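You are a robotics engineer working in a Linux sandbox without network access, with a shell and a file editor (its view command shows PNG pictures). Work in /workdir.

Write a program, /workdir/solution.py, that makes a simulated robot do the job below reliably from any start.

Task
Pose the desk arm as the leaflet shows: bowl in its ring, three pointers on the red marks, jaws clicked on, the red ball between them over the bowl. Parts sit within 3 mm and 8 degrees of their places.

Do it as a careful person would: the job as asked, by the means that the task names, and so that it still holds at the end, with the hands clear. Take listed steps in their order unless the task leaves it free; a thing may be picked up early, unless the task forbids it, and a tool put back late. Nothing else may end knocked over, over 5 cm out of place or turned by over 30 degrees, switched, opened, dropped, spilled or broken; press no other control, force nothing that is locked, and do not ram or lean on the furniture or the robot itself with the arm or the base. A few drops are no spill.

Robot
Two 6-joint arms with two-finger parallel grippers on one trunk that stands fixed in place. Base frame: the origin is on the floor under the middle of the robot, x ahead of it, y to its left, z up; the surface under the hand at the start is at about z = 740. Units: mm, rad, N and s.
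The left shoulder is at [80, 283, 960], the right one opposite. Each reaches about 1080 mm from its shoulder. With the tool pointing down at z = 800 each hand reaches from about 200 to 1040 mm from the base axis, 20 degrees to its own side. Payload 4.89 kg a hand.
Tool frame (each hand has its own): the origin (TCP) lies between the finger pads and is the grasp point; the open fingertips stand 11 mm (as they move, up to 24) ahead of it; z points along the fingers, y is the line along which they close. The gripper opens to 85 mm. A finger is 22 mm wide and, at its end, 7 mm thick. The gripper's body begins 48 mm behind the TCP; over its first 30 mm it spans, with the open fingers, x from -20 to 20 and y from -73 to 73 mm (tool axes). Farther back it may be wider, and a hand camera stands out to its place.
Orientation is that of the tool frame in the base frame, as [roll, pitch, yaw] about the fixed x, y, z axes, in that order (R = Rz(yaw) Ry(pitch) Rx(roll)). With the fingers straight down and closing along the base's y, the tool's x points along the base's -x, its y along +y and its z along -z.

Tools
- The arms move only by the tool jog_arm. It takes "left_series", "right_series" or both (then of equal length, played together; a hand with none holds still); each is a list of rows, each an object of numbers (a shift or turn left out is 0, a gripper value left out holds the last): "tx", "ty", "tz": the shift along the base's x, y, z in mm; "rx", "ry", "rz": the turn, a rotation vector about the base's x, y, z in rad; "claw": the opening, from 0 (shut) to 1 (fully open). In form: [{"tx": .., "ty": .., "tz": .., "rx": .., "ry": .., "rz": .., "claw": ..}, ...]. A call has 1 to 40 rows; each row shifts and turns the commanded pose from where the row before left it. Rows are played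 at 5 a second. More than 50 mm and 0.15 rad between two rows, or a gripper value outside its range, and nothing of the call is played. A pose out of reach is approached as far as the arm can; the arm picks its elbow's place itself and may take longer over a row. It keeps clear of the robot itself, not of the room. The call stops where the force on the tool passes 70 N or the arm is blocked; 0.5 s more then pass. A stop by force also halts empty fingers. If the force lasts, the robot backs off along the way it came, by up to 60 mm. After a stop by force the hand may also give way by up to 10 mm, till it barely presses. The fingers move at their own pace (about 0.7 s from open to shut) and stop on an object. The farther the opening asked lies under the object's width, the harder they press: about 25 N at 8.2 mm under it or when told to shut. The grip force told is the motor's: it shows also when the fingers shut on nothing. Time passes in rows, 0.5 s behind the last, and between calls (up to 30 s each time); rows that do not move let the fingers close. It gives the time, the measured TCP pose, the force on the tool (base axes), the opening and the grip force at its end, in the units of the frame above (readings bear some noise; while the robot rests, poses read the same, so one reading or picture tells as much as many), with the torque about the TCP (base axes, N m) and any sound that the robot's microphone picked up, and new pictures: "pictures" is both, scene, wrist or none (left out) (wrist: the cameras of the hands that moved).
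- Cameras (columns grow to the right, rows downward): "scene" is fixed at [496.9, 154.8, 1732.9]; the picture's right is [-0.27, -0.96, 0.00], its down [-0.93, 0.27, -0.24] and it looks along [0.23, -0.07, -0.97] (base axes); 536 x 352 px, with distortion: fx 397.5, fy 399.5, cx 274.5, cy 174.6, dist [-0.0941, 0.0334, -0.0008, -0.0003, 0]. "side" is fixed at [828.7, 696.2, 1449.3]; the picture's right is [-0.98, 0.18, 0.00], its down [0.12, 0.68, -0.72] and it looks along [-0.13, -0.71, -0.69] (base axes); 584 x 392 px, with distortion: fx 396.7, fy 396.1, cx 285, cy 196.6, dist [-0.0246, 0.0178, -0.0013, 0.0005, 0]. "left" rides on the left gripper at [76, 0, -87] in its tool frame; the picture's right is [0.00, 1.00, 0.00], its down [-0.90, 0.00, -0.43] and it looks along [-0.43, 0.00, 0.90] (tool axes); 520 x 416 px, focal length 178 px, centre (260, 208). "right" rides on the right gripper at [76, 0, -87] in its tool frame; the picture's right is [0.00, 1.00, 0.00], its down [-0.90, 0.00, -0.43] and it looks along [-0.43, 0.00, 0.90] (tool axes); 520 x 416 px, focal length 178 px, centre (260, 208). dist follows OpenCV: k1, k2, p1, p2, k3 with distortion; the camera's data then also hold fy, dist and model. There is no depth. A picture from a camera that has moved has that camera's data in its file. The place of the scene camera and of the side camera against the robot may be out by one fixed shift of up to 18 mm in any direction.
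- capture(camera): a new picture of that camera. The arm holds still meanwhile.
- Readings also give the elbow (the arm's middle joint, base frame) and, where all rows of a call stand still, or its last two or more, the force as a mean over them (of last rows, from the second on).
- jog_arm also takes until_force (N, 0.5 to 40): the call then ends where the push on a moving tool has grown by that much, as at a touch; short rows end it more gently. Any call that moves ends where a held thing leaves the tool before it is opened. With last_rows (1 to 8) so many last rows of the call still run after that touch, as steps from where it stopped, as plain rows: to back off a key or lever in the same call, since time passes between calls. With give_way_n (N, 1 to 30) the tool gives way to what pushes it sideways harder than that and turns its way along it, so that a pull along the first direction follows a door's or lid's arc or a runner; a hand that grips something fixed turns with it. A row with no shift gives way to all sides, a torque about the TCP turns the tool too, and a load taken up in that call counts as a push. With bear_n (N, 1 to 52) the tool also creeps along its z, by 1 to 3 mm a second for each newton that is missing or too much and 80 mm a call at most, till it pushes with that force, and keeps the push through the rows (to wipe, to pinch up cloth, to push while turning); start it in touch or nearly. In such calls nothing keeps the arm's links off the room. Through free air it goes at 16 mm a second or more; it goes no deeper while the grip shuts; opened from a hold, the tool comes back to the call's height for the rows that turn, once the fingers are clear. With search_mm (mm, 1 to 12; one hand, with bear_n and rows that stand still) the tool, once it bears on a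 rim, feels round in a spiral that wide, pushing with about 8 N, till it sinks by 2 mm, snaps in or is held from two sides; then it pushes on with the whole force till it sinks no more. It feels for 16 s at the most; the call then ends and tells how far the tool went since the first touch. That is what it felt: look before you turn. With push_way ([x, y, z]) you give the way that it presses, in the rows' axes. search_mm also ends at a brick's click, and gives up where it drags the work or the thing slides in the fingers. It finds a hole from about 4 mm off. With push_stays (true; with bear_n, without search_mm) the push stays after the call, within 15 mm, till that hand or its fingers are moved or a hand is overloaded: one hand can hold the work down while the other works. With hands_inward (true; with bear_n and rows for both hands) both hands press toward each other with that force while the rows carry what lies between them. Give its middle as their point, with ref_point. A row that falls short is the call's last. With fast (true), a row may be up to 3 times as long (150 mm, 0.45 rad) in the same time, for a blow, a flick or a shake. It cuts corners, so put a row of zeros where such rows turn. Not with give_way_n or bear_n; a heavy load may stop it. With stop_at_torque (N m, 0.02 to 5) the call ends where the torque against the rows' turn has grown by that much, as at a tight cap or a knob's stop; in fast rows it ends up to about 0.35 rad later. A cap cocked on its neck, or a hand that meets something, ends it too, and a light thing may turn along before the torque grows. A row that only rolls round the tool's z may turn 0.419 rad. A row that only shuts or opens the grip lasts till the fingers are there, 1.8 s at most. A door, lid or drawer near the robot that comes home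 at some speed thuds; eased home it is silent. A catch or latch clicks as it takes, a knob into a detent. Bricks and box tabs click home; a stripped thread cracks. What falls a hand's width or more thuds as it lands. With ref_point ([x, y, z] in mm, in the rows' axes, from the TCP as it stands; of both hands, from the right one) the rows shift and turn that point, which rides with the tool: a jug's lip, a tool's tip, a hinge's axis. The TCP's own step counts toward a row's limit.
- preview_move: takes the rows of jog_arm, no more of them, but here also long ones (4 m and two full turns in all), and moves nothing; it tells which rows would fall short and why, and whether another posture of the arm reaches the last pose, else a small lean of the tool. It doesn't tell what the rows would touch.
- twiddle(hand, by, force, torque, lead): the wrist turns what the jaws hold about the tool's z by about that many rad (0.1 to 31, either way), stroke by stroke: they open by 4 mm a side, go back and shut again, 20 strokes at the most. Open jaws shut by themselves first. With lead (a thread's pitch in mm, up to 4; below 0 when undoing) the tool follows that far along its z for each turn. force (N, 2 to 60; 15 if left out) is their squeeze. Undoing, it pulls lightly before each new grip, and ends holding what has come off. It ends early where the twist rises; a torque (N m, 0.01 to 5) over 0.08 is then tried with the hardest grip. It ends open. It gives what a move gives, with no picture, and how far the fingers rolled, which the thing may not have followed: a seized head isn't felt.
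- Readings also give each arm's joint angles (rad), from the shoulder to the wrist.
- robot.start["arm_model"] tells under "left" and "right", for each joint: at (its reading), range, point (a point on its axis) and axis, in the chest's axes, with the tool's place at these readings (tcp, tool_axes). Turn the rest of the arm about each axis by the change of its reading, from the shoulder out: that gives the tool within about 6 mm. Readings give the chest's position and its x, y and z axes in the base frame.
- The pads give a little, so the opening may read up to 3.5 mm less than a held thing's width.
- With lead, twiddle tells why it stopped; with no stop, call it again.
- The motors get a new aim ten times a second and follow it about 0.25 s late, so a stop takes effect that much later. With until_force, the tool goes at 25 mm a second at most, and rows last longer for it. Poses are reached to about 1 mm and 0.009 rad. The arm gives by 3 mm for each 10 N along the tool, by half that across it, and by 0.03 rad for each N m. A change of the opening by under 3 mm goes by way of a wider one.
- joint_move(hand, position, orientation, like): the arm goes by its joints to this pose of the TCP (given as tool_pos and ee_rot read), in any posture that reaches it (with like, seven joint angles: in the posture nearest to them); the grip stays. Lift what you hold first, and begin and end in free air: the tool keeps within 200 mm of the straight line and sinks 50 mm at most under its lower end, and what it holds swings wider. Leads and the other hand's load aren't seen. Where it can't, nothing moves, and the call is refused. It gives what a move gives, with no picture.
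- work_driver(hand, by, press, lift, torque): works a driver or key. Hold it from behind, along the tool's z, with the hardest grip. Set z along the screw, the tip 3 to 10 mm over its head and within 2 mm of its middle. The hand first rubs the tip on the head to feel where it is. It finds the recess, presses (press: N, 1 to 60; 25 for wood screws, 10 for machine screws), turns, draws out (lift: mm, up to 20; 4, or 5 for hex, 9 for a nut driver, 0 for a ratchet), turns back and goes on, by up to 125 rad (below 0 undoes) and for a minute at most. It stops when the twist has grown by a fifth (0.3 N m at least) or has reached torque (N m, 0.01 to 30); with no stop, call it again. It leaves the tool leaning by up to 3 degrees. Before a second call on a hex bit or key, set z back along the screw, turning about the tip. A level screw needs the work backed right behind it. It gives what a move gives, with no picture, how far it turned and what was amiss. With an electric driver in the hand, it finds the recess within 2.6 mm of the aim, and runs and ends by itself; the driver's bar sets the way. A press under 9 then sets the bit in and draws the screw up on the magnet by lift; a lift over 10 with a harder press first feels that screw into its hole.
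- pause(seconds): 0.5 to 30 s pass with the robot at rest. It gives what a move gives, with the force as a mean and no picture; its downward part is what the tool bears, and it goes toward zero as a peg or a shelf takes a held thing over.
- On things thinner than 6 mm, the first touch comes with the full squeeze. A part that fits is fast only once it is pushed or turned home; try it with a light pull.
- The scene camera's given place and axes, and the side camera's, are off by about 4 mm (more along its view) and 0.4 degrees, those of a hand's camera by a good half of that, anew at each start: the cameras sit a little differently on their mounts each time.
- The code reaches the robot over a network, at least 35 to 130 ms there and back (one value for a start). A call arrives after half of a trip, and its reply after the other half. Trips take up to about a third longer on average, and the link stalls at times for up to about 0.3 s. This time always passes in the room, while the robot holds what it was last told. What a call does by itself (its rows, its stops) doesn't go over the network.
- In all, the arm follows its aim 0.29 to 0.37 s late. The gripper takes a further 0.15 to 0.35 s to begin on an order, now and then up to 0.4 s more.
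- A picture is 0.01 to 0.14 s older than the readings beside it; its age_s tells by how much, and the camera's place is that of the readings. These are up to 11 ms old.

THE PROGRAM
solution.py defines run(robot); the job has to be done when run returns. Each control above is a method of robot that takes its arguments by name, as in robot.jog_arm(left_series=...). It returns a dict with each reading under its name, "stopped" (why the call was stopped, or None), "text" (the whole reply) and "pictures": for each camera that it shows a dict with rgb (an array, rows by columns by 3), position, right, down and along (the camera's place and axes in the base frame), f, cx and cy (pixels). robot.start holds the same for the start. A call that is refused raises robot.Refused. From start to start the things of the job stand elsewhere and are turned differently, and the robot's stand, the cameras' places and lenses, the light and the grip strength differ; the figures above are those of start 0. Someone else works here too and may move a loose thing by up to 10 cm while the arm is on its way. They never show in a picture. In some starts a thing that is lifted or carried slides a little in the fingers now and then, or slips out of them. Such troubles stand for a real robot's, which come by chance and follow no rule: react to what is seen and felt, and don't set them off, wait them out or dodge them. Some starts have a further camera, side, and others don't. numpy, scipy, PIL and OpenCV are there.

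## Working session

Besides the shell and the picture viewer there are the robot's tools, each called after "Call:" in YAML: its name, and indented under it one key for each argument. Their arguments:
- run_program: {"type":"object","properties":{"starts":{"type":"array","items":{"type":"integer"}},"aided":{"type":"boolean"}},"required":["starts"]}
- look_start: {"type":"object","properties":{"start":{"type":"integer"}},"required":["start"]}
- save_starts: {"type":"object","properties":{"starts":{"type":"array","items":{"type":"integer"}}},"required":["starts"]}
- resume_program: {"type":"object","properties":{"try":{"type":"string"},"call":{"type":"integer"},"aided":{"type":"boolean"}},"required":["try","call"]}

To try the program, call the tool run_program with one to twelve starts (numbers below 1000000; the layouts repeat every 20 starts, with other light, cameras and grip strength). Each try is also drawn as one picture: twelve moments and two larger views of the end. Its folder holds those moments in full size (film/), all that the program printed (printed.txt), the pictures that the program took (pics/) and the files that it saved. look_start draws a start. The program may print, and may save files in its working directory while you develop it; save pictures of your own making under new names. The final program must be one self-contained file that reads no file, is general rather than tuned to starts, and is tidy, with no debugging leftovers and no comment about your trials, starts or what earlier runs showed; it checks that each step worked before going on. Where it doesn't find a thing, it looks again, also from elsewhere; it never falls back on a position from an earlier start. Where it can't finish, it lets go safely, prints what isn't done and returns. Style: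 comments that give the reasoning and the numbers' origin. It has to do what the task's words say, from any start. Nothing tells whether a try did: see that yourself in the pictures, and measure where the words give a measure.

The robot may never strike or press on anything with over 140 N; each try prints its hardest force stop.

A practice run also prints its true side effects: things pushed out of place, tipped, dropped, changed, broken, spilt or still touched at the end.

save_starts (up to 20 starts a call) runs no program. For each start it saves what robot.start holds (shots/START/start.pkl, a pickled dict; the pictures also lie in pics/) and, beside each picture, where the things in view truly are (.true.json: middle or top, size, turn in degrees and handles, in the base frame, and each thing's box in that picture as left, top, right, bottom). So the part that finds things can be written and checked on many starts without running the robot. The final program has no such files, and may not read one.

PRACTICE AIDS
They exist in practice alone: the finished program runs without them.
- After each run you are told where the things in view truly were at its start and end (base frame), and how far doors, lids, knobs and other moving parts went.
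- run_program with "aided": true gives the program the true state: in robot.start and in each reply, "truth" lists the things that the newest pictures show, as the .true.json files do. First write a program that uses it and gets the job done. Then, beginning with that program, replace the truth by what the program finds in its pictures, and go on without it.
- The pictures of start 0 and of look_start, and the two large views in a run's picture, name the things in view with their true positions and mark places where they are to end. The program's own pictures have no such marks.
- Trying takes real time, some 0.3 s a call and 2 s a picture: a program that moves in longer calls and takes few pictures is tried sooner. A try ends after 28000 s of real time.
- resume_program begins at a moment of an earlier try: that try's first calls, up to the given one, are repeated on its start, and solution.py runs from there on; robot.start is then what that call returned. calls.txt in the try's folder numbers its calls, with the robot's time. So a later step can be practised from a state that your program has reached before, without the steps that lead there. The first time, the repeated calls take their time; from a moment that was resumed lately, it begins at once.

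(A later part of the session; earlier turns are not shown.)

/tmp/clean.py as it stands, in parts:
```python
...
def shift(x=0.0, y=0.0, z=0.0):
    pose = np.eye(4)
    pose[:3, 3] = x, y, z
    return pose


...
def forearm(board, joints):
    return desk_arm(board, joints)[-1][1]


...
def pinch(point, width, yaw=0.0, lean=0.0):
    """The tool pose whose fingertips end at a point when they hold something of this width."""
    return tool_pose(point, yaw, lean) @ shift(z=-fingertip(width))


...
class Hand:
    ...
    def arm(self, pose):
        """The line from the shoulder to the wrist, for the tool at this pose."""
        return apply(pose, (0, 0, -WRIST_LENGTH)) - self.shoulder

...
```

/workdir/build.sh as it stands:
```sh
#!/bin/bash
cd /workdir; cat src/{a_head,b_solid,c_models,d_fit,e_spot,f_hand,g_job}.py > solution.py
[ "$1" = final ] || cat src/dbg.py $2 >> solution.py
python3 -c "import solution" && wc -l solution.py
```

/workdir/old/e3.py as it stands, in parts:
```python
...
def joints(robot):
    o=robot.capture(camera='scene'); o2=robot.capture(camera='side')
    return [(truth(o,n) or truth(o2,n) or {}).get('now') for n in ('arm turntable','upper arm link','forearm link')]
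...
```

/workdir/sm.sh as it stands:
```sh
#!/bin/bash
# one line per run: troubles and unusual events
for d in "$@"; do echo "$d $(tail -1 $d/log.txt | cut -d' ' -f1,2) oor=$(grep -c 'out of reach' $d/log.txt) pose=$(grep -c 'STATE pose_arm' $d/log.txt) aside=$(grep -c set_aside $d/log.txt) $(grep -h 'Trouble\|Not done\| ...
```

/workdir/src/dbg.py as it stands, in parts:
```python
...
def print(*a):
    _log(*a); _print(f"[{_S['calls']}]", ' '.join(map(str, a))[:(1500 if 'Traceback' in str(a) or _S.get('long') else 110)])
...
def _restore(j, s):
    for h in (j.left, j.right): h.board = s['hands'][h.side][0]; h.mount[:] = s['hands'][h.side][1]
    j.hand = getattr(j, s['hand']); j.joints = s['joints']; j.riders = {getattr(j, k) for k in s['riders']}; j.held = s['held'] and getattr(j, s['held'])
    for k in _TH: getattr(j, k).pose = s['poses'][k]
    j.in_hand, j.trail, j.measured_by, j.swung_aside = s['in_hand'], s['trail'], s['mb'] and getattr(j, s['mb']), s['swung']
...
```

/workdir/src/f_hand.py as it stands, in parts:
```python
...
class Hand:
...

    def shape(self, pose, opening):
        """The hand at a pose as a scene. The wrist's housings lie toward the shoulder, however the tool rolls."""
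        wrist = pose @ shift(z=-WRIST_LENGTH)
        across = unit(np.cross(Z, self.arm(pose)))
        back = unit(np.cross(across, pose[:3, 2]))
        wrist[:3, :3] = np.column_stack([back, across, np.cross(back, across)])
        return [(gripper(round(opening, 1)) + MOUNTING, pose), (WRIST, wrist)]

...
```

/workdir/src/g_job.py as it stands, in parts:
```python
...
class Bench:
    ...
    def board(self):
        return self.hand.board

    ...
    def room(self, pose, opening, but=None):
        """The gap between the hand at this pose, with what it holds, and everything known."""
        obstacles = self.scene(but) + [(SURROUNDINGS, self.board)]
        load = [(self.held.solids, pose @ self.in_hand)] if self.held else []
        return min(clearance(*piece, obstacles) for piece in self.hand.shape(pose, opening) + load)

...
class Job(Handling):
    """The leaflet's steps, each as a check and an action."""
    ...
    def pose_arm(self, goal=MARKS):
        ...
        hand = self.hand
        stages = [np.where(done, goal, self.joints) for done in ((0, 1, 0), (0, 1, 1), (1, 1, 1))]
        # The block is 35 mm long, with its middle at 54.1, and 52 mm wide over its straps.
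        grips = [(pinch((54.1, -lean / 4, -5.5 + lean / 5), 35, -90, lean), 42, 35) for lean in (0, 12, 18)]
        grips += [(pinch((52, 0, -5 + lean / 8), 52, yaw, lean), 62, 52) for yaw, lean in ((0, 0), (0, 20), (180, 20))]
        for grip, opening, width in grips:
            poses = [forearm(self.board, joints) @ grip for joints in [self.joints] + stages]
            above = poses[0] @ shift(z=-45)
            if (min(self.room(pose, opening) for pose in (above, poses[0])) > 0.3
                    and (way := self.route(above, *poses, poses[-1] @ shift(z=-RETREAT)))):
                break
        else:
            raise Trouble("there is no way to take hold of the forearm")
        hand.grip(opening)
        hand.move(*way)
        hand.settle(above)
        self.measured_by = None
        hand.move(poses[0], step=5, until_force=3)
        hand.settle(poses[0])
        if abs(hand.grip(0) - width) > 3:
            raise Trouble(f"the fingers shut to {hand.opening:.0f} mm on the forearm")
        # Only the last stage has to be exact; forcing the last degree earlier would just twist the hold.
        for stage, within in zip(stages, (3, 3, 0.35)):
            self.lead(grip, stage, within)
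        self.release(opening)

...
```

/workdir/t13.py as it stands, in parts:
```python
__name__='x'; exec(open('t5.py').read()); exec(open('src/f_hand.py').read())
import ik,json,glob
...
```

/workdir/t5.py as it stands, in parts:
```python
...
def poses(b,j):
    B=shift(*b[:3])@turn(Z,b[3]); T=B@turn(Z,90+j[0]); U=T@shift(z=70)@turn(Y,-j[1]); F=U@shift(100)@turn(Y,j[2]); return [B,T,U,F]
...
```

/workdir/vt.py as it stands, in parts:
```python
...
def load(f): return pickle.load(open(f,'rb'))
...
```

```bash
cd /workdir; grep -n -E "fit read_joints|lead|Trouble|STATE pose|out of reach" runs/060_start417/log.txt | cut -c1-190 | head -70; cat t37.py; diff old/src_014/g_job.py src/g_job.py
```

```text
29:[106 t165]   fit read_joints [20, 21] [-29.81   0.35   0.51] 0.90 [-30.0, -0.0, 0.0]
31:[106 t165] STATE pose_arm 
32:[119 t186]   fit read_joints [22] [-30.01  13.87  -2.7 ] 0.94 [-30.2, 14.0, -2.4]
33:[122 t189]   fit read_joints [23] [-29.94  29.49  -2.03] 0.92 [-30.0, 29.2, -2.4]
34:[125 t193]   fit read_joints [24] [-29.94  44.26  -2.12] 0.91 [-29.9, 44.3, -2.1]
35:[125 t193] lead  right [-29.94  44.26  -2.12] F [ -2.3  -2.5 -23.5] M [ 0.9  -0.18  0.02]
36:[128 t196]   fit read_joints [25] [-29.9   44.66  12.38] 0.92 [-30.0, 44.6, 12.3]
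37:[131 t200]   fit read_joints [26] [-29.89  44.55  26.78] 0.92 [-29.9, 44.6, 26.9]
38:[134 t203]   fit read_joints [27] [-29.77  44.52  40.42] 0.94 [-29.9, 44.5, 40.4]
39:[135 t203] Trouble: the hold on the forearm has twisted
41:[146 t217]   fit read_joints [28, 29] [-30.05  44.68  40.19] 0.91 [-30.2, 44.6, 40.5]
43:[146 t217] STATE pose_arm 
44:[161 t242] lead  right [-30.05  44.68  40.19] F [ 0.1  2.  -0.2] M [ 0.47 -0.43  0.12]
45:[162 t242] Trouble: the hold on the forearm has twisted
47:[173 t255]   fit read_joints [30, 31] [-30.07  44.74  40.44] 0.92 [-30.1, 44.7, 40.5]
49:[173 t255] STATE pose_arm 
50:[178 t266] lead  right [-30.07  44.74  40.44] F [1.5 1.  0.4] M [0.06 0.08 0.03]
51:[179 t266] Trouble: the hold on the forearm has twisted
53:[190 t279]   fit read_joints [32, 33] [-29.92  44.8   40.51] 0.91 [-30.1, 44.7, 40.5]
55:[190 t279] STATE pose_arm 
56:[200 t298] lead  right [-29.92  44.8   40.51] F [1.6 0.8 1.1] M [0.04 0.28 0.09]
57:[201 t298] Trouble: the hold on the forearm has twisted
59:[212 t312]   fit read_joints [34, 35] [-29.9   44.72  40.33] 0.91 [-30.1, 44.7, 40.5]
61:[212 t312] STATE pose_arm 
62:[227 t338] lead  right [-29.9   44.72  40.33] F [-1.6  1.6  1.4] M [-0.06 -0.19 -0.18]
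63:[228 t338] Trouble: the hold on the forearm has twisted
65:[239 t350]   fit read_joints [36, 37] [-29.98  44.74  40.33] 0.91 [-30.2, 44.7, 40.5]
67:[239 t350] STATE pose_arm 
68:[252 t373] lead  right [-29.98  44.74  40.33] F [1.7 1.8 0.3] M [0.12 0.24 0.07]
69:[253 t373] Trouble: the hold on the forearm has twisted
71:[264 t386]   fit read_joints [38, 39] [-29.95  44.71  40.24] 0.93 [-30.2, 44.7, 40.5]
73:[264 t386] STATE pose_arm 
74:[275 t406] lead  right [-29.95  44.71  40.24] F [ 0.6  1.5 -0.2] M [ 0.   -0.26 -0.03]
75:[276 t406] Trouble: the hold on the forearm has twisted
77:[287 t419]   fit read_joints [40, 41] [-30.01  44.85  40.31] 0.91 [-30.1, 44.7, 40.5]
79:[287 t419] STATE pose_arm 
80:[299 t441] lead  right [-30.01  44.85  40.31] F [ 1.1 -0.1 -0.3] M [-0.01  0.12  0.  ]
81:[300 t441] Trouble: the hold on the forearm has twisted
83:[311 t453]   fit read_joints [42, 43] [-30.08  44.63  40.34] 0.90 [-30.1, 44.6, 40.5]
85:[311 t453] STATE pose_arm 
86:[324 t476] lead  right [-30.08  44.63  40.34] F [0.5 0.6 1.2] M [-0.02  0.15 -0.02]
87:[325 t476] Trouble: the hold on the forearm has twisted
89:[336 t489]   fit read_joints [44, 45] [-29.9   44.76  40.54] 0.90 [-30.1, 44.6, 40.6]
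91:[336 t489] STATE pose_arm 
92:[349 t512] lead  right [-29.9   44.76  40.54] F [0.9 1.6 0.3] M [-0.03 -0.28  0.01]
93:[350 t512] Trouble: the hold on the forearm has twisted
95:[361 t524]   fit read_joints [46, 47] [-29.99  44.71  40.3 ] 0.90 [-30.1, 44.6, 40.6]
97:[361 t524] STATE pose_arm 
98:[368 t539] lead  right [-29.99  44.71  40.3 ] F [ 1.2  2.2 -0.8] M [ 0.07 -0.09  0.02]
99:[369 t539] Trouble: the hold on the forearm has twisted
101:[380 t552]   fit read_joints [48, 49] [-29.84  44.75  40.47] 0.91 [-30.0, 44.6, 40.6]
103:[380 t552] STATE pose_arm 
104:[395 t578] lead  right [-29.84  44.75  40.47] F [0.5 2.4 2.3] M [-0.1   0.61 -0.05]
105:[396 t578] Trouble: the hold on the forearm has twisted
import pickle,glob,re,sys,numpy as np
import importlib.util
sp=importlib.util.spec_from_file_location('s','/workdir/old/final_1.py'); s=importlib.util.module_from_spec(sp); sp.loader.exec_module(s)
np.set_printoptions(precision=1,suppress=True,linewidth=200)
from scipy.spatial.transform import Rotation as Ro
def show(d,verbose):
    L=open(d+'/log.txt').read().splitlines()
    idx=[int(m.group(1)) for l in L if (m:=re.search(r'fit read_joints \[(\d+)\]',l))]
    idx=sorted(set(idx)); out=[]
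    for n in idx:
        v=pickle.load(open(f'{d}/v{n:03d}.pkl','rb'))
        if v['state']['held']: continue
        T=np.eye(4); T[:3,:3]=v['R']; T[:3,3]=v['p']
        j=np.array([v['truth'][k]['now'] for k in ('arm turntable','upper arm link','forearm link')])
        H=s.inverse(s.forearm(v['board'],j))@T
        z=H[:3,2]; sg=1 if v['side']=='left' else -1
        r=np.linalg.norm(s.apply(T,(0,0,-242))-(60,420*sg,960))
        out.append((r,np.degrees(np.arcsin(-z[0])),np.degrees(np.arcsin(-z[1]))))
        if verbose: print(n,v['side'],j,H[:3,3],np.array(out[-1]))
    o=np.array(out); k=o[:,0].argmax()
    print(d,v['board'][:2,3],'max reach',o[k],'pitch range',o[:12,1].min().round(),o[:12,1].max().round())
if len(sys.argv)==2: show(sys.argv[1],1)
else:
    for d in sys.argv[1:]: show(d,0)
186c186
<     def measure_joints(self):
---
>     def look_at_arm(self, distance):
188,189d187
<         if self.measured_by is self.hand:
<             return
193c191,192
<         views = self.look_at(middle, (180, 220), side, 1) + self.look_at(middle, (170, 210), top, 1)
---
>         views = (self.look_at(middle, (distance + 10, distance + 50), side, 1)
>                  + self.look_at(middle, (distance, distance + 40), top, 1))
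196a196,205
> 
>     def measure_joints(self):
>         """Measure the desk arm from close by. If it is not made out, first find it from where all of it shows."""
>         if self.measured_by is self.hand:
>             return
>         try:
>             self.look_at_arm(170)
>         except Trouble:
>             self.look_at_arm(290)
>             self.look_at_arm(170)
266a276,279
> # The room that the hand must have to pick a part up, and the play between the part and the open fingers:
> # first with a safe margin, then in a tight corner. Only as a last resort may the hand brush something;
> # its model is drawn wide, the light bowl gives way, and the descent stops at a touch.
> CLEAR, BRUSHING = ((1.5, 12), (0.4, 7)), ((-2, 7), (-4, 7))
286c299
<     def pick(self, thing, holds):
---
>     def pick(self, thing, holds, margins=CLEAR):
291,292c304
<         # First with 6 mm of play on each side of the part and a safe margin, then in a tight corner with less.
<         for (margin, play), hold in itertools.product(((1.5, 12), (0.4, 7)), holds):
---
>         for (margin, play), hold in itertools.product(margins, holds):
367a380,386
>     def hover(self, pose, height):
>         """Hold the part this high over a pose, provided that the hand can set it down there and draw back."""
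>         aim = self.holding_at(pose)
>         if not self.hand.reaches(shift(z=height) @ aim, aim @ shift(z=-RETREAT)):
>             raise Trouble(f"the {self.held.name} has swung so far that its place is out of the hand's reach")
>         self.carry(shift(z=height) @ pose)
> 
375,376d393
<         if not hand.reaches(aim @ shift(z=-RETREAT)):
<             raise Trouble(f"the {self.held.name} has swung so far that the hand could not draw back from it")
403c420
<     def set_aside(self, thing):
---
>     def set_aside(self, thing, margins=CLEAR):
410c427
<             hold = self.pick(thing, self.ball_holds(shift(*point + BALL_RADIUS * Z)))
---
>             hold = self.pick(thing, self.ball_holds(shift(*point + BALL_RADIUS * Z)), margins)
413c430
<             hold = self.pick(thing, rolling) or self.pick(thing, plain)
---
>             hold = self.pick(thing, rolling, margins) or self.pick(thing, plain, margins)
515c532
<             self.carry(shift(z=height) @ upright)
---
>             self.hover(upright, height)
546c563
<         grips = [(pinch((54.1, -lean / 4, -5.5 + lean / 5), 35, -90, lean), 42, 35) for lean in (0, 12, 24)]
---
>         grips = [(pinch((54.1, -lean / 4, -5.5 + lean / 5), 35, -90, lean), 42, 35) for lean in (0, 12, 18)]
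566c583
<             self.lead(stage, within)
---
>             self.lead(grip, stage, within)
569,570c586,591
<     def lead(self, goal, within):
<         """The pads give, so the links lag by a few degrees: look after every 16 and make up for it."""
---
>     def lead(self, grip, goal, within):
>         """The pads give, so the links lag by a few degrees: look after every 16 and make up for it.
> 
>         That tips the hand against the block. Past 14 degrees the opened fingers would catch on it, and
>         every degree can cost 4 mm of reach; so a twisted hold is given up for a new one.
>         """
580c601,604
<             hand.move(*(forearm(self.board, joints) @ hold for joints in path), until_force=35)
---
>             way = [forearm(self.board, joints) @ hold for joints in path]
>             if gap(hold, grip)[1] > 14 or not hand.reaches(way[-1]):
>                 raise Trouble("the hold on the forearm has twisted")
>             hand.move(*way, until_force=35)
605c629
<             if not self.set_aside(thing):
---
>             if not (self.set_aside(thing) or self.set_aside(thing, BRUSHING)):
619,620c643,644
<         # The wrist reaches 920 mm. If the jaw swings in the fingers, leaning to make up for it takes up to 70.
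<         holds.sort(key=lambda hold: max(np.linalg.norm(self.hand.arm(hold.goal @ hold.grip)), 850))
---
>         # The wrist reaches 920 mm. If the jaw swings in the fingers, leaning by 25 degrees for it takes up to 120.
>         holds.sort(key=lambda hold: max(np.linalg.norm(self.hand.arm(hold.goal @ hold.grip)), 800))
629c653
<             self.carry(shift(z=15) @ seat)
---
>             self.hover(seat, 15)
646c670
<             self.carry(shift(z=6) @ hold.goal)
---
>             self.hover(hold.goal, 6)
653,654c677,678
<         """Each step's name, check and action. Pressing on the desk arm can shift it and setting it right
<         can shake the ball, so what was done before is checked again."""
---
>         """Each step's name, check and action. Pressing on the desk arm can shift it, setting it right can shake
>         the ball, and fetching a fallen part can push the bowl; so what was done before is checked again."""
663a688
>                 ("check the bowl with the jaws on", *bowl),
666c691
<                 ("check the bowl", *bowl),
---
>                 ("check the bowl with the ball on", *bowl),
```

```bash
cd /workdir; python3 t37.py runs/060_start417 runs/045_start1017 runs/060_start401 runs/060_start421 2>&1 | cut -c1-200 | head -120
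```

```text
runs/060_start417 [ 814.3 -155. ] max reach [900.2   6.8  11.4] pitch range 0.0 7.0
Traceback (most recent call last):
  File "/workdir/t37.py", line 24, in <module>
    for d in sys.argv[1:]: show(d,0)
                           ~~~~^^^^^
  File "/workdir/t37.py", line 7, in show
    L=open(d+'/log.txt').read().splitlines()
      ~~~~^^^^^^^^^^^^^^
FileNotFoundError: [Errno 2] No such file or directory: 'runs/045_start1017/log.txt'
```

```bash
cd /workdir; ls runs | grep -E "start[0-9]*(01|17|21|37|41|57|1|11)$" | tr '\n' ' '; echo; for d in runs/046_start1017 runs/047_start1017 runs/047_start317 runs/060_start401 runs/060_start421 runs/060_start411; do python3 t37.py $d 2>&1 | cut -c1-200 | head -24; ./sm.sh $d; done
```

```text
010_start11 011_start1 011_start11 012_start1 013_start1 013_start11 014_start1 014_start11 015_start1 031_start1 031_start11 031_start17 032_start117 040_start201 040_start211 041_start211 042_start301 042_start311 043_start317 044_start1001 045_start1011 045_start1017 046_start1017 047_start1017 047_start301 047_start311 047_start317 047_start341 047_start351 047_start357 048_start317 049_start317 050_start317 051_start317 052_start317 053_start317 054_start317 055_start317 056_start317 057_start317 058_start317 059_start317 060_start401 060_start411 060_start417 060_start421 060_start437 
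22 right [-30.   14.5  -1. ] [53.2  1.9 20.2] [842.4  -0.2  12.1]
23 right [-30.   29.8  -1.2] [53.2  2.  20.3] [781.3  -0.   12.1]
24 right [-30.   44.6  -1.2] [53.6  1.8 20.9] [725.6   1.   11.7]
25 right [-30.2  44.6  12.1] [54.   1.9 20.7] [779.2   2.9  11.6]
26 right [-30.2  44.5  25.5] [54.7  2.  20.6] [837.7   4.9  11.6]
27 right [-30.   41.9  33.2] [56.3  1.8 22.2] [897.7  10.3  11.7]
28 right [-29.4  41.1  34.5] [58.4  1.8 23.3] [924.7  15.8  11.9]
29 right [-27.5  41.6  35.3] [58.7  2.8 23.8] [925.2  17.6  12.5]
32 right [-27.2  43.9  42.4] [53.4  0.2 18.2] [910.8   0.8   0.1]
33 right [-11.4  43.8  42.8] [53.3  0.7 18.2] [887.7   0.8   0.3]
34 right [ 4.7 43.7 43.2] [53.6  0.9 18.2] [859.1   0.9   0.3]
35 right [15.3 43.8 43.4] [53.6  1.  18.1] [837.8   1.1   0.2]
36 right [14.9 43.9 43.6] [53.6  1.3 18.1] [838.8   1.1   0.1]
37 right [14.9 44.2 43.7] [53.8  0.9 18.2] [839.8   1.5  -0. ]
38 right [15.1 44.5 43.9] [53.8  0.8 18.3] [839.2   1.8   0.1]
39 right [15.  44.7 44. ] [54.   1.1 18.2] [839.5   2.5   0.2]
40 right [14.9 44.8 44.5] [54.   1.1 18.5] [839.7   2.7   0.3]
41 right [14.7 45.  44.6] [54.1  0.8 18.4] [840.8   2.8   0.2]
44 right [15.  45.  44.8] [53.1 -0.4 18. ] [839.6  -0.1  -0.1]
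71 right [15.  44.1 45.8] [51.1  0.4 17.1] [837.9  -1.7   0. ]
72 right [14.6 45.4 45.7] [50.9  0.4 17.3] [836.9  -2.3   0. ]
73 right [14.9 45.4 45.6] [50.5  0.3 18.1] [835.9  -2.7   0.1]
74 right [15.  45.4 45.6] [50.6  0.4 18. ] [835.1  -2.7   0.2]
75 right [14.7 45.3 45.6] [50.3  0.3 18.2] [835.6  -3.4   0.1]
runs/046_start1017 [464 t742] oor=8 pose=4 aside=0 [124 t233] Trouble: the right hand ended 7 mm from its aim: out of reach;[128 t238] Trouble: the right hand ended 91 mm from its aim: out of reach;[132 t243] Trouble: the right hand ended 63 mm from its aim: out of reach;
22 right [-29.4  14.6  -0.2] [44.7  0.2 17.2] [800.5 -21.3   0.2]
23 right [-30.1  30.7  -0.4] [44.7  0.2 17.9] [749.7 -20.6   0.1]
24 right [-30.2  44.2  -0.6] [44.8 -0.3 17.9] [711.  -20.1  -0.1]
25 right [-30.2  40.7  -0.3] [48.8 -0.3 18.5] [749.   -8.5  -0.3]
26 right [-29.4  46.7  -0.3] [46.3 -0.  18.4] [711.4 -16.2   0.3]
27 right [-13.2  46.7  -0.3] [46.3 -0.  18.7] [741.2 -16.1   0.4]
28 right [ 2.6 46.1 -0.1] [46.3  0.3 18.7] [775.3 -16.    0.4]
29 right [14.8 45.5  0. ] [46.1  0.3 18.4] [803.3 -15.5   0.1]
30 right [15.  45.3  0.1] [45.5  0.2 16.8] [803.  -15.4   0.3]
35 right [21.1 44.  14.1] [53.3  0.3 18. ] [818.1   0.8   0.2]
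36 right [20.8 43.7 28.8] [53.5  0.4 18.1] [821.3   1.3   0.2]
37 right [21.  43.7 42.4] [53.6  0.4 17.8] [826.    2.1   0.2]
38 right [14.9 43.7 42.9] [53.9  0.4 18.2] [840.7   2.6   0.1]
39 right [14.9 43.8 43.1] [54.   0.3 18.3] [841.6   3.3   0.1]
40 right [14.8 44.  43.3] [54.1  0.3 18.3] [842.    3.5   0.1]
41 right [14.8 44.1 43.4] [54.2  0.5 18.5] [842.4   4.    0.1]
42 right [14.9 44.4 43.6] [54.5  0.4 18.5] [842.8   4.8   0.2]
43 right [14.9 44.5 43.8] [54.4  0.3 18.5] [843.5   5.6   0.2]
44 right [14.8 44.6 44.1] [54.6  0.2 18.6] [844.4   6.    0.2]
45 right [14.7 44.7 44.5] [54.7  0.3 18.7] [845.2   6.4   0.2]
48 right [14.7 44.9 44.7] [53.2  0.5 17.7] [839.4  -0.   -0.1]
77 right [14.7 44.5 45.8] [51.3  0.7 14.9] [837.8  -1.3   0. ]
78 right [15.1 45.3 45.7] [51.3  0.4 15.4] [835.8  -2.    0.1]
79 right [15.  45.4 45.5] [51.1  0.5 16. ] [836.   -2.3  -0. ]
runs/047_start1017 [514 t857] oor=0 pose=5 aside=0 [156 t302] Trouble: the right hand ended 2 mm from its aim: stopped in row 11 (right hand): the force on the t;
22 right [-30.3  14.8  -1.5] [45.8  0.5 16.3] [801.8 -19.9  -0.1]
23 right [-30.3  30.2  -1.7] [45.7  0.7 16.8] [752.3 -19.4  -0. ]
24 right [-30.1  44.6  -1.7] [46.2  0.7 17.6] [713.2 -17.3  -0. ]
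25 right [-30.3  42.   -0.1] [50.3  0.4 18. ] [751.8  -6.   -0. ]
26 right [-29.7  44.4 -13.4] [49.9  0.5 18.2] [705.5  -8.3  -0. ]
27 right [-13.7  44.6 -13.7] [50.   0.9 17.7] [736.4  -8.8  -0.1]
28 right [  2.1  44.7 -14.2] [50.1  0.7 18.1] [772.8  -9.2  -0. ]
29 right [ 14.8  45.6 -15.1] [50.4  0.9 17.8] [804.5  -9.   -0. ]
30 right [ 15.   45.6 -15.2] [50.4  0.8 17.6] [805.8  -8.7  -0.2]
31 right [ 15.   45.4 -15.2] [50.4  0.8 17.6] [805.5  -8.7  -0.1]
32 right [ 14.6  44.8 -15.1] [50.2  0.7 17.9] [804.7  -8.7  -0.2]
41 right [-3.8 43.  -3.3] [53.9 -0.6 17.8] [787.1   0.6   0.1]
42 right [-3.9 42.9 10.7] [54.3 -0.8 17.5] [813.3   1.1   0.1]
43 right [-4.1 42.8 24.9] [54.5 -0.5 17.6] [843.7   1.7   0. ]
44 right [-4.1 43.  37.9] [54.6 -0.9 17.9] [873.4   2.6   0. ]
45 right [-3.9 43.4 41.5] [55.5 -0.6 18.2] [883.4   4.6   0.2]
46 right [-4.3 44.6 43.9] [55.5 -0.4 18.4] [888.6   5.5   0.1]
47 right [12.2 45.1 45.1] [55.8 -0.8 18.7] [852.    5.8   0.3]
48 right [15.1 45.4 45.5] [55.9 -0.6 18.6] [844.7   5.9   0.3]
51 right [14.9 45.5 45.9] [53.9 -0.4 18.4] [840.8  -0.3  -0.2]
52 right [14.8 45.4 45.9] [54.1 -0.3 18.3] [840.8  -0.2  -0.1]
53 right [15.2 45.3 46. ] [54.2 -0.5 18.1] [839.9  -0.3  -0. ]
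54 right [15.2 45.2 45.9] [54.2 -0.5 18.1] [839.6  -0.5  -0. ]
55 right [15.1 45.1 45.8] [54.1 -0.6 18. ] [840.   -0.8  -0.1]
runs/047_start317 [549 t1037] oor=3 pose=6 aside=10 [140 t236] Trouble: the desk arm was not made out;[150 t303] Trouble: the right hand ended 21 mm from its aim: out of reach;[158 t314] Trouble: the right hand ended 45 mm from its aim: stopped in row 2 (right hand): the force on the t;[165 t321] Trouble: the desk arm was not made out;[285 t549] Trouble: the orange jaw has swung so far that the hand could not draw back from it;
22 right [-30.4  14.9  -1.2] [54.1  2.  19. ] [841.2   0.   12. ]
23 right [-30.3  30.1  -1.4] [53.9  2.1 19. ] [780.9   0.2  11.8]
24 right [-29.8  45.   -1.3] [54.2  2.1 19.6] [725.8   1.5  11.5]
25 right [-29.9  45.1  12.3] [55.   2.1 19.2] [780.8   3.7  11.5]
26 right [-30.1  44.9  26.6] [55.7  2.1 19.8] [841.1   5.3  11.5]
27 right [-29.8  42.8  36.2] [57.1  2.1 20.8] [900.2   9.4  11.6]
32 right [-30.1  42.6  40.1] [54.7  1.6 19.7] [885.9   1.3  11.7]
33 right [-29.6  42.9  41.1] [55.   1.5 20. ] [892.7   2.8  11.6]
34 right [-29.5  43.4  41.3] [55.4  1.3 20.4] [897.3   4.5  11.6]
35 right [-29.8  44.2  41.6] [56.1  1.8 21.1] [903.7   6.8  11.8]
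38 right [-29.5  44.4  43.2] [54.4  1.3 19.2] [884.3   0.5  12. ]
39 right [-13.8  44.1  43.6] [54.5  1.1 19.2] [855.4   0.7  11.9]
40 right [ 2.3 44.1 43.7] [53.9  1.1 18.9] [818.    0.7  12.1]
41 right [15.2 44.1 43.8] [53.9  1.3 19. ] [788.5   0.8  12. ]
42 right [15.3 44.2 43.8] [54.   1.3 19. ] [788.2   0.8  12. ]
43 right [15.4 44.5 43.8] [53.9  1.2 18.9] [788.2   0.9  11.9]
44 right [15.4 44.6 43.9] [54.   1.2 19.1] [788.3   1.1  11.9]
45 right [15.1 44.7 44. ] [54.1  1.2 19.3] [789.8   1.4  11.8]
46 right [15.2 44.8 44.2] [54.3  1.2 19.5] [789.9   2.   11.9]
47 right [15.2 44.9 44.4] [54.4  1.3 19.3] [789.8   2.1  12. ]
50 right [15.  45.3 44.5] [53.8  0.4 17. ] [838.9   0.3  -0.4]
51 right [15. 45. 45.] [53.9  0.1 16.8] [839.5   0.6  -0.3]
80 right [15.3 44.3 45.4] [51.7 -0.8 15.3] [838.2  -0.9  -0.2]
81 right [15.2 44.8 45.3] [51.3 -0.9 15.8] [837.8  -1.1  -0.2]
runs/060_start401 [524 t792] oor=0 pose=6 aside=0 [135 t206] Trouble: the hold on the forearm has twisted;[155 t247] Trouble: the hold on the forearm has twisted;[192 t304] Trouble: the hold on the forearm has twisted;
28 right [-30.3  14.5  -2. ] [54.5  1.9 19.2] [839.5  -0.1  11.9]
29 right [-30.2  30.   -2.1] [54.6  1.9 19. ] [778.7   0.2  11.9]
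30 right [-30.   44.9  -1.9] [54.6  1.8 19.3] [723.6   1.5  11.8]
31 right [-30.   45.1  13.2] [54.8  1.7 19.7] [778.8   2.3  11.6]
32 right [-30.1  45.2  28.8] [55.4  1.6 19.9] [840.2   2.9  11.3]
33 right [-30.   45.   43.4] [55.9  1.5 20.3] [898.6   4.1  11.4]
34 right [-14.2  44.8  43.8] [56.1  1.3 20.4] [867.1   4.3  11.5]
35 right [ 1.5 44.8 44. ] [55.8  1.2 20.3] [829.9   4.6  11.4]
36 right [15.4 44.8 44.4] [55.5  1.3 20.5] [795.1   4.8  11.4]
39 right [15.2 44.9 44.5] [53.9  0.3 17.2] [837.8   0.   -0.2]
70 right [15.2 44.4 45.1] [51.3 -0.4 15.7] [837.3  -0.6  -0. ]
71 right [15.1 44.7 45.1] [51.1 -0.5 16.2] [837.   -1.3  -0.1]
90 right [15.4 44.7 45.1] [51.9 -0.7 15.4] [837.3  -0.5  -0.1]
91 right [14.8 44.8 45.1] [51.9 -0.5 15.6] [837.7  -1.1  -0.1]
92 right [15.1 44.8 45.1] [51.9 -0.7 15.6] [837.4  -1.1  -0.1]
93 right [15.1 44.8 45.1] [51.9 -0.5 15.6] [837.6  -1.1  -0.2]
runs/060_start421 [ 814.3 -155.4] max reach [898.6   4.1  11.4] pitch range -1.0 5.0
runs/060_start421 [527 t857] oor=0 pose=5 aside=0 [64 t109] Trouble: the right hand ended 393 mm from its aim: stopped in row 10 (right hand): the held thing le;
21 right [-29.9  14.1  -2.1] [54.6  2.1 19.6] [819.5  -0.1  12.3]
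22 right [-29.9  29.6  -2.2] [54.6  1.9 19.6] [762.1   0.1  12.1]
23 right [-30.2  43.5  -2.2] [54.7  2.  19.6] [712.1   0.9  11.9]
24 right [-30.7  43.6  11. ] [55.5  2.  20.2] [764.    2.9  11.5]
25 right [-30.3  43.6  24.2] [56.2  1.8 20.9] [818.6   5.   11.5]
26 right [-29.5  43.7  37.6] [56.4  1.8 21.3] [868.1   6.2  11.7]
27 right [-29.6  43.7  42.2] [57.  2. 22.] [889.3   7.7  11.7]
28 right [-13.7  43.9  42.9] [57.   1.7 22. ] [851.6   7.8  12. ]
29 right [ 2.5 44.  43.6] [57.2  1.7 22.1] [808.3   7.9  12.1]
30 right [15.7 44.4 44. ] [57.3  1.5 21.7] [771.8   8.3  11.9]
31 right [15.4 44.5 44.2] [57.2  1.7 21.9] [772.7   8.4  11.9]
32 right [15.2 45.  44.4] [57.1  1.6 21.9] [773.9   8.7  11.7]
33 right [15.2 45.1 44.7] [56.9  1.6 22.2] [773.8   8.9  11.8]
36 right [15.1 45.4 45. ] [54.8 -0.2 17.1] [816.   -0.3  -0. ]
37 right [15.1 45.2 45.2] [54.6 -0.3 17.2] [815.4  -0.1   0.2]
68 right [15.6 44.4 45.9] [51.8 -0.4 16.2] [813.9  -1.3   0.2]
69 right [15.1 45.2 45.8] [51.5 -0.6 16.8] [813.9  -1.8   0.3]
70 right [14.7 45.4 45.8] [51.5 -0.4 17.3] [814.2  -2.3   0.3]
71 right [14.7 45.4 45.7] [51.3 -0.2 18. ] [814.8  -2.7   0.1]
72 right [15.1 45.4 45.7] [51.4 -0.6 18. ] [813.8  -2.9   0.2]
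73 right [15.  45.4 45.7] [51.5 -0.5 17.7] [813.8  -3.    0.2]
74 right [14.5 45.3 45.6] [51.1 -0.4 17.6] [814.2  -3.4   0.2]
75 right [14.9 45.3 45.6] [51.2 -0.5 17.7] [813.4  -3.7   0.2]
76 right [15.  45.2 45.5] [51.1 -0.3 17.9] [812.8  -4.1   0.2]
runs/060_start411 [480 t719] oor=0 pose=3 aside=0 
```

```bash
cd /workdir; cat > t41.py <<'E'
import pickle,glob,numpy as np, solution as s
np.set_printoptions(precision=1,suppress=True,linewidth=200)
class R:
    start={}
    Refused=Exception
seen=set()
for d in sorted(glob.glob('runs/060_*')+glob.glob('runs/04[23]_*')):
    L=[l for l in open(d+'/log.txt') if 'STATE pose_arm' in l]
    if not L: continue
    n=L[0][1:].split()[0]
    st=pickle.load(open(f'{d}/s{n}.pkl','rb'))
    key=tuple(np.round(st['hands']['left'][0][:2,3]/10))
    if key in seen: continue
    seen.add(key)
    j=s.Job(R()); 
    try: s._restore(j,st)
    except Exception as e: print(d,e); continue
    print(d,j.board[:2,3],j.hand.side)
    stages=[np.where(done,s.MARKS,j.joints) for done in ((0,0,0),(0,1,0),(0,1,1),(1,1,1))]
    for lean in (0,12,18,24,30):
        g=s.pinch((54.1,-lean/4,-5.5+lean/5),35,-90,lean)
        P=[s.forearm(j.board,q)@g for q in stages]
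        rooms=[]
        j0=j.joints.copy()
        for q,p in zip(stages,P):
            j.joints=q; rooms.append(min(j.room(p,42),j.room(p@s.shift(z=-45),42)))
        j.joints=j0
        print('  ',lean,np.array([np.linalg.norm(j.hand.arm(p)) for p in P]),np.array(rooms))
E
python3 t41.py
```

```text
runs/042_start300 [765.4 -55. ] left
   0 [860.6 870.6 869.7 781.7] [3. 3. 3. 3.]
   12 [808.9 819.1 818.2 744.6] [1.5 1.5 1.5 1.5]
   18 [783.2 793.1 792.3 726.2] [0.4 0.4 0.4 0.4]
   24 [758.1 767.4 766.7 708.3] [0.2 0.2 0.2 0.2]
   30 [733.9 742.2 741.7 691. ] [-1.6 -1.6 -1.6 -1.6]
runs/042_start301 [ 815.1 -154.6] right
   0 [929.6 760.6 916.7 839.3] [3. 3. 3. 3.]
   12 [900.9 727.1 887.3 789.2] [1.5 1.5 1.5 1.5]
   18 [887.3 713.4 873.  764. ] [0.4 0.4 0.4 0.4]
   24 [874.3 702.  859.1 739.1] [0.2 0.2 0.2 0.2]
   30 [862.2 693.2 845.9 714.7] [-1.6 -1.6 -1.6 -1.6]
runs/042_start302 [814.8 -55.1] left
   0 [905.6 909.2 913.5 824.6] [3. 3. 3. 3.]
   12 [853.9 857.5 862.  786.4] [1.5 1.5 1.5 1.5]
   18 [828.4 831.6 836.2 767.5] [0.4 0.4 0.4 0.4]
   24 [803.4 805.9 810.7 749. ] [0.2 0.2 0.2 0.2]
   30 [779.3 781.  785.8 731.1] [-1.6 -1.6 -1.6 -1.6]
runs/042_start303 [ 765.2 -105. ] left
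   0 [881.6 902.1 891.8 805.3] [3. 3. 3. 3.]
   12 [829.6 850.9 840.2 770.3] [1.5 1.5 1.5 1.5]
   18 [803.8 824.9 814.2 753. ] [0.4 0.4 0.4 0.4]
   24 [778.6 799.1 788.6 736.2] [0.2 0.2 0.2 0.2]
   30 [754.3 773.8 763.5 720. ] [-1.6 -1.6 -1.6 -1.6]
runs/042_start304 [ 715.5 -154.6] right
   0 [841.5 665.8 829.1 754.8] [3. 3. 3. 3.]
   12 [815.2 634.2 802.2 705.8] [1.5 1.5 1.5 1.5]
   18 [802.9 621.6 789.1 681. ] [0.4 0.4 0.4 0.4]
   24 [791.2 611.5 776.4 656.5] [0.2 0.2 0.2 0.2]
   30 [780.4 604.1 764.4 632.5] [-1.6 -1.6 -1.6 -1.6]
runs/042_start305 [665.2 -54.7] left
   0 [771.2 795.8 783.1 697.4] [3. 3. 3. 3.]
   12 [719.3 745.1 731.7 663. ] [1.5 1.5 1.5 1.5]
   18 [693.4 719.2 705.8 646. ] [0.4 0.4 0.4 0.4]
   24 [668.1 693.3 680.  629.5] [0.2 0.2 0.2 0.2]
   30 [643.7 667.8 654.8 613.6] [-1.6 -1.6 -1.6 -1.6]
runs/042_start306 [ 714.5 -204.3] right
   0 [818.6 652.5 807.1 730. ] [3. 3. 3. 3.]
   12 [790.  618.1 777.9 680.2] [1.5 1.5 1.5 1.5]
   18 [776.5 603.8 763.6 655. ] [0.4 0.4 0.4 0.4]
   24 [763.7 592.  749.7 630. ] [0.2 0.2 0.2 0.2]
   30 [751.7 582.8 736.5 605.5] [-1.6 -1.6 -1.6 -1.6]
runs/042_start307 [665.2  -4.9] left
   0 [750.  762.9 760.5 673.3] [3. 3. 3. 3.]
   12 [698.4 711.8 709.3 636.6] [1.5 1.5 1.5 1.5]
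   18 [672.7 685.9 683.5 618.4] [0.4 0.4 0.4 0.4]
   24 [647.6 660.  657.8 600.6] [0.2 0.2 0.2 0.2]
   30 [623.3 634.6 632.6 583.4] [-1.6 -1.6 -1.6 -1.6]
runs/042_start309 [714.8  -5.5] left
   0 [796.1 800.8 805.3 716.5] [3. 3. 3. 3.]
   12 [744.7 749.3 754.1 678.4] [1.5 1.5 1.5 1.5]
   18 [719.1 723.4 728.3 659.5] [0.4 0.4 0.4 0.4]
   24 [694.1 697.6 702.8 640.9] [0.2 0.2 0.2 0.2]
   30 [670.  672.4 677.8 623. ] [-1.6 -1.6 -1.6 -1.6]
runs/042_start310 [ 714.8 -105.6] left
   0 [837.3 865.8 849.  764.1] [3. 3. 3. 3.]
   12 [785.2 815.1 797.4 730.5] [1.5 1.5 1.5 1.5]
   18 [759.4 789.2 771.4 714. ] [0.4 0.4 0.4 0.4]
   24 [734.1 763.3 745.7 697.9] [0.2 0.2 0.2 0.2]
   30 [709.7 737.8 720.6 682.4] [-1.6 -1.6 -1.6 -1.6]
runs/042_start311 [ 815.4 -204.3] right
   0 [910.3 749.1 897.9 817.7] [3. 3. 3. 3.]
   12 [879.5 713.1 866.4 767. ] [1.5 1.5 1.5 1.5]
   18 [864.8 697.9 851.  741.4] [0.4 0.4 0.4 0.4]
   24 [850.8 685.  836.1 716.2] [0.2 0.2 0.2 0.2]
   30 [837.7 674.7 821.8 691.5] [-1.6 -1.6 -1.6 -1.6]
runs/043_start312 [ 765.  -204.9] right
   0 [864.3 701.1 851.7 772.3] [3. 3. 3. 3.]
   12 [834.4 665.6 821.1 722. ] [1.5 1.5 1.5 1.5]
   18 [820.2 650.8 806.1 696.5] [0.4 0.4 0.4 0.4]
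   24 [806.6 638.2 791.6 671.3] [0.2 0.2 0.2 0.2]
   30 [793.9 628.3 777.7 646.6] [-1.6 -1.6 -1.6 -1.6]
runs/043_start313 [ 715.6 -104.9] left
   0 [837.5 866.3 849.3 764.1] [3. 3. 3. 3.]
   12 [785.5 815.5 797.7 730.7] [1.5 1.5 1.5 1.5]
   18 [759.6 789.6 771.8 714.2] [0.4 0.4 0.4 0.4]
   24 [734.3 763.8 746.1 698.2] [0.2 0.2 0.2 0.2]
   30 [710.  738.3 721.  682.8] [-1.6 -1.6 -1.6 -1.6]
runs/043_start314 [ 615.6 -154.6] right
   0 [756.1 574.1 744.4 674.8] [3. 3. 3. 3.]
   12 [733.  545.3 720.6 627.5] [1.5 1.5 1.5 1.5]
   18 [722.3 534.4 709.1 603.6] [0.4 0.4 0.4 0.4]
   24 [712.3 526.1 698.1 579.9] [0.2 0.2 0.2 0.2]
   30 [703.2 520.6 687.6 556.6] [-1.6 -1.6 -1.6 -1.6]
runs/043_start315 [765.  -54.8] left
   0 [860.7 869.8 869.7 781.4] [3. 3. 3. 3.]
   12 [809.  818.3 818.3 744.2] [1.5 1.5 1.5 1.5]
   18 [783.3 792.3 792.4 725.8] [0.4 0.4 0.4 0.4]
   24 [758.3 766.6 766.8 707.8] [0.2 0.2 0.2 0.2]
   30 [734.1 741.4 741.8 690.4] [-1.6 -1.6 -1.6 -1.6]
runs/043_start316 [715.5 -55. ] left
   0 [815.7 832.7 826.1 739.2] [3. 3. 3. 3.]
   12 [763.9 781.5 774.7 703.4] [1.5 1.5 1.5 1.5]
   18 [738.1 755.5 748.7 685.7] [0.4 0.4 0.4 0.4]
   24 [712.9 729.7 723.  668.3] [0.2 0.2 0.2 0.2]
   30 [688.6 704.3 697.9 651.7] [-1.6 -1.6 -1.6 -1.6]
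runs/043_start317 [ 815.9 -155. ] right
   0 [929.6 760.  917.2 839.4] [3. 3. 3. 3.]
   12 [900.9 726.4 887.7 789.2] [1.5 1.5 1.5 1.5]
   18 [887.2 712.6 873.3 764. ] [0.4 0.4 0.4 0.4]
   24 [874.2 701.1 859.4 739. ] [0.2 0.2 0.2 0.2]
   30 [862.  692.3 846.1 714.6] [-1.6 -1.6 -1.6 -1.6]
runs/043_start318 [ 715.7 -154.7] right
   0 [841.9 667.  829.2 754.9] [3. 3. 3. 3.]
   12 [815.6 635.5 802.3 705.9] [1.5 1.5 1.5 1.5]
   18 [803.2 622.9 789.2 681.1] [0.4 0.4 0.4 0.4]
   24 [791.5 612.7 776.5 656.6] [0.2 0.2 0.2 0.2]
   30 [780.7 605.3 764.5 632.6] [-1.6 -1.6 -1.6 -1.6]
runs/043_start319 [ 814.8 -105.2] left
   0 [925.7 939.6 934.6 847.2] [3. 3. 3. 3.]
   12 [873.7 888.1 883.  810.9] [1.5 1.5 1.5 1.5]
   18 [848.  862.1 857.  793. ] [0.4 0.4 0.4 0.4]
   24 [822.9 836.4 831.4 775.5] [0.2 0.2 0.2 0.2]
   30 [798.7 811.2 806.5 758.8] [-1.6 -1.6 -1.6 -1.6]
runs/043_start332 [ 765.2 -205.8] right
   0 [864.6 702.4 851.8 772.8] [3. 3. 3. 3.]
   12 [834.9 667.2 821.4 722.5] [1.5 1.5 1.5 1.5]
   18 [820.7 652.4 806.4 697.1] [0.4 0.4 0.4 0.4]
   24 [807.2 639.9 792.  671.9] [0.2 0.2 0.2 0.2]
   30 [794.6 630.  778.1 647.2] [-1.6 -1.6 -1.6 -1.6]
runs/043_start334 [ 614.  -154.8] right
   0 [753.9 571.1 743.  673.5] [3. 3. 3. 3.]
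   12 [730.9 542.3 719.3 626.3] [1.5 1.5 1.5 1.5]
   18 [720.3 531.4 707.9 602.4] [0.4 0.4 0.4 0.4]
   24 [710.3 523.1 696.9 578.7] [0.2 0.2 0.2 0.2]
   30 [701.3 517.8 686.4 555.4] [-1.6 -1.6 -1.6 -1.6]
runs/043_start336 [715.4 -54. ] left
   0 [815.  832.  825.3 738.3] [3. 3. 3. 3.]
   12 [763.2 780.8 773.9 702.6] [1.5 1.5 1.5 1.5]
   18 [737.4 754.8 747.9 684.9] [0.4 0.4 0.4 0.4]
   24 [712.2 729.  722.2 667.7] [0.2 0.2 0.2 0.2]
   30 [687.9 703.6 697.1 651.1] [-1.6 -1.6 -1.6 -1.6]
runs/043_start339 [ 815.2 -104.2] left
   0 [925.9 939.1 934.8 847. ] [3. 3. 3. 3.]
   12 [874.  887.6 883.1 810.7] [1.5 1.5 1.5 1.5]
   18 [848.3 861.6 857.2 792.8] [0.4 0.4 0.4 0.4]
   24 [823.2 835.9 831.6 775.3] [0.2 0.2 0.2 0.2]
   30 [799.  810.7 806.7 758.5] [-1.6 -1.6 -1.6 -1.6]
runs/060_start401 [ 814.4 -154.9] right
   0 [929.2 759.4 915.9 838.1] [3. 3. 3. 3.]
   12 [900.6 725.9 886.6 788. ] [1.5 1.5 1.5 1.5]
   18 [886.9 712.1 872.3 762.7] [0.4 0.4 0.4 0.4]
   24 [874.  700.8 858.4 737.8] [0.2 0.2 0.2 0.2]
   30 [861.9 692.  845.2 713.4] [-1.6 -1.6 -1.6 -1.6]
runs/060_start402 [815.4 -55.3] left
   0 [906.5 909.6 914.3 825.2] [3. 3. 3. 3.]
   12 [854.9 858.  862.9 787. ] [1.5 1.5 1.5 1.5]
   18 [829.3 832.  837.1 768.1] [0.4 0.4 0.4 0.4]
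   24 [804.3 806.4 811.6 749.6] [0.2 0.2 0.2 0.2]
   30 [780.3 781.4 786.8 731.7] [-1.6 -1.6 -1.6 -1.6]
runs/060_start403 [ 764.7 -105.2] left
   0 [881.2 902.  891.5 805.1] [3. 3. 3. 3.]
   12 [829.2 850.8 839.9 770.1] [1.5 1.5 1.5 1.5]
   18 [803.4 824.8 813.9 752.8] [0.4 0.4 0.4 0.4]
   24 [778.2 799.  788.2 736. ] [0.2 0.2 0.2 0.2]
   30 [753.9 773.7 763.2 719.8] [-1.6 -1.6 -1.6 -1.6]
runs/060_start408 [814.7 -54.5] left
   0 [905.8 908.5 913.5 824.3] [3. 3. 3. 3.]
   12 [854.2 856.8 862.1 786. ] [1.5 1.5 1.5 1.5]
   18 [828.7 830.8 836.3 767.1] [0.4 0.4 0.4 0.4]
   24 [803.7 805.2 810.8 748.5] [0.2 0.2 0.2 0.2]
   30 [779.7 780.2 785.9 730.7] [-1.6 -1.6 -1.6 -1.6]
runs/060_start411 [ 814.8 -205.6] right
   0 [908.3 747.9 896.7 816.3] [3. 3. 3. 3.]
   12 [877.5 711.8 865.2 765.6] [1.5 1.5 1.5 1.5]
   18 [862.7 696.6 849.7 740.1] [0.4 0.4 0.4 0.4]
   24 [848.7 683.6 834.7 714.8] [0.2 0.2 0.2 0.2]
   30 [835.6 673.3 820.4 690. ] [-1.6 -1.6 -1.6 -1.6]
runs/060_start421 [ 814.3 -155.4] right
   0 [928.5 757.9 915.8 838.2] [3. 3. 3. 3.]
   12 [900.  724.5 886.6 788. ] [1.5 1.5 1.5 1.5]
   18 [886.4 710.8 872.4 762.8] [0.4 0.4 0.4 0.4]
   24 [873.6 699.6 858.6 737.9] [0.2 0.2 0.2 0.2]
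   30 [861.6 690.9 845.4 713.6] [-1.6 -1.6 -1.6 -1.6]
```

```bash
cd /workdir; cat ed.py; python3 - <<'E'
import re
def rep(p,a,b):
    s=open(p).read(); assert s.count(a)==1,(a,s.count(a)); open(p,'w').write(s.replace(a,b))
rep('src/f_hand.py','''    def shape(self, pose, opening):''','''    def stretch(self, pose):
        """How far the wrist is from the shoulder at this pose; the arm is straight at about 920 mm."""
        return np.linalg.norm(self.arm(pose))

    def shape(self, pose, opening):''')
rep('src/g_job.py','''            if (min(self.room(pose, opening) for pose in (above, poses[0])) > 0.3
                    and (way''','''            # The hold twists on the way, which can take up 25 mm of the robot's reach.
            if (min(self.room(pose, opening) for pose in (above, poses[0])) > 0.3
                    and max(map(hand.stretch, poses[1:])) < 895
                    and (way''')
rep('src/g_job.py','''        # Only the last stage has to be exact; forcing the last degree earlier would just twist the hold.
        for stage, within in zip(stages, (3, 3, 0.35)):''','''        # Only the last stage has to be exact; forcing the last degrees earlier would just twist the hold.
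        for stage, within in zip(stages, (5, 5, 0.35)):''')
rep('src/g_job.py','''        # The wrist reaches 920 mm. If the jaw swings in the fingers, leaning by 25 degrees for it takes up to 120.
        holds.sort(key=lambda hold: max(np.linalg.norm(self.hand.arm(hold.goal @ hold.grip)), 800))''','''        # If the jaw swings in the fingers, leaning by 25 degrees for it takes up to 120 mm of the robot's reach.
        holds.sort(key=lambda hold: max(self.hand.stretch(hold.goal @ hold.grip), 800))''')
E
./build.sh
```

```text
class Ed:
    def __init__(s,p): s.p='/workdir/src/'+p; s.s=open(s.p).read()
    def rep(s,a,b):
        assert s.s.count(a)==1,(s.s.count(a),a); s.s=s.s.replace(a,b); s.save()
    def between(s,a,b,new):
        assert s.s.count(a)==1,(s.s.count(a),a); i=s.s.index(a); k=s.s.index(b,i); s.s=s.s[:i]+new+s.s[k:]; s.save()
    def save(s): open(s.p,'w').write(s.s)
1508 solution.py
```

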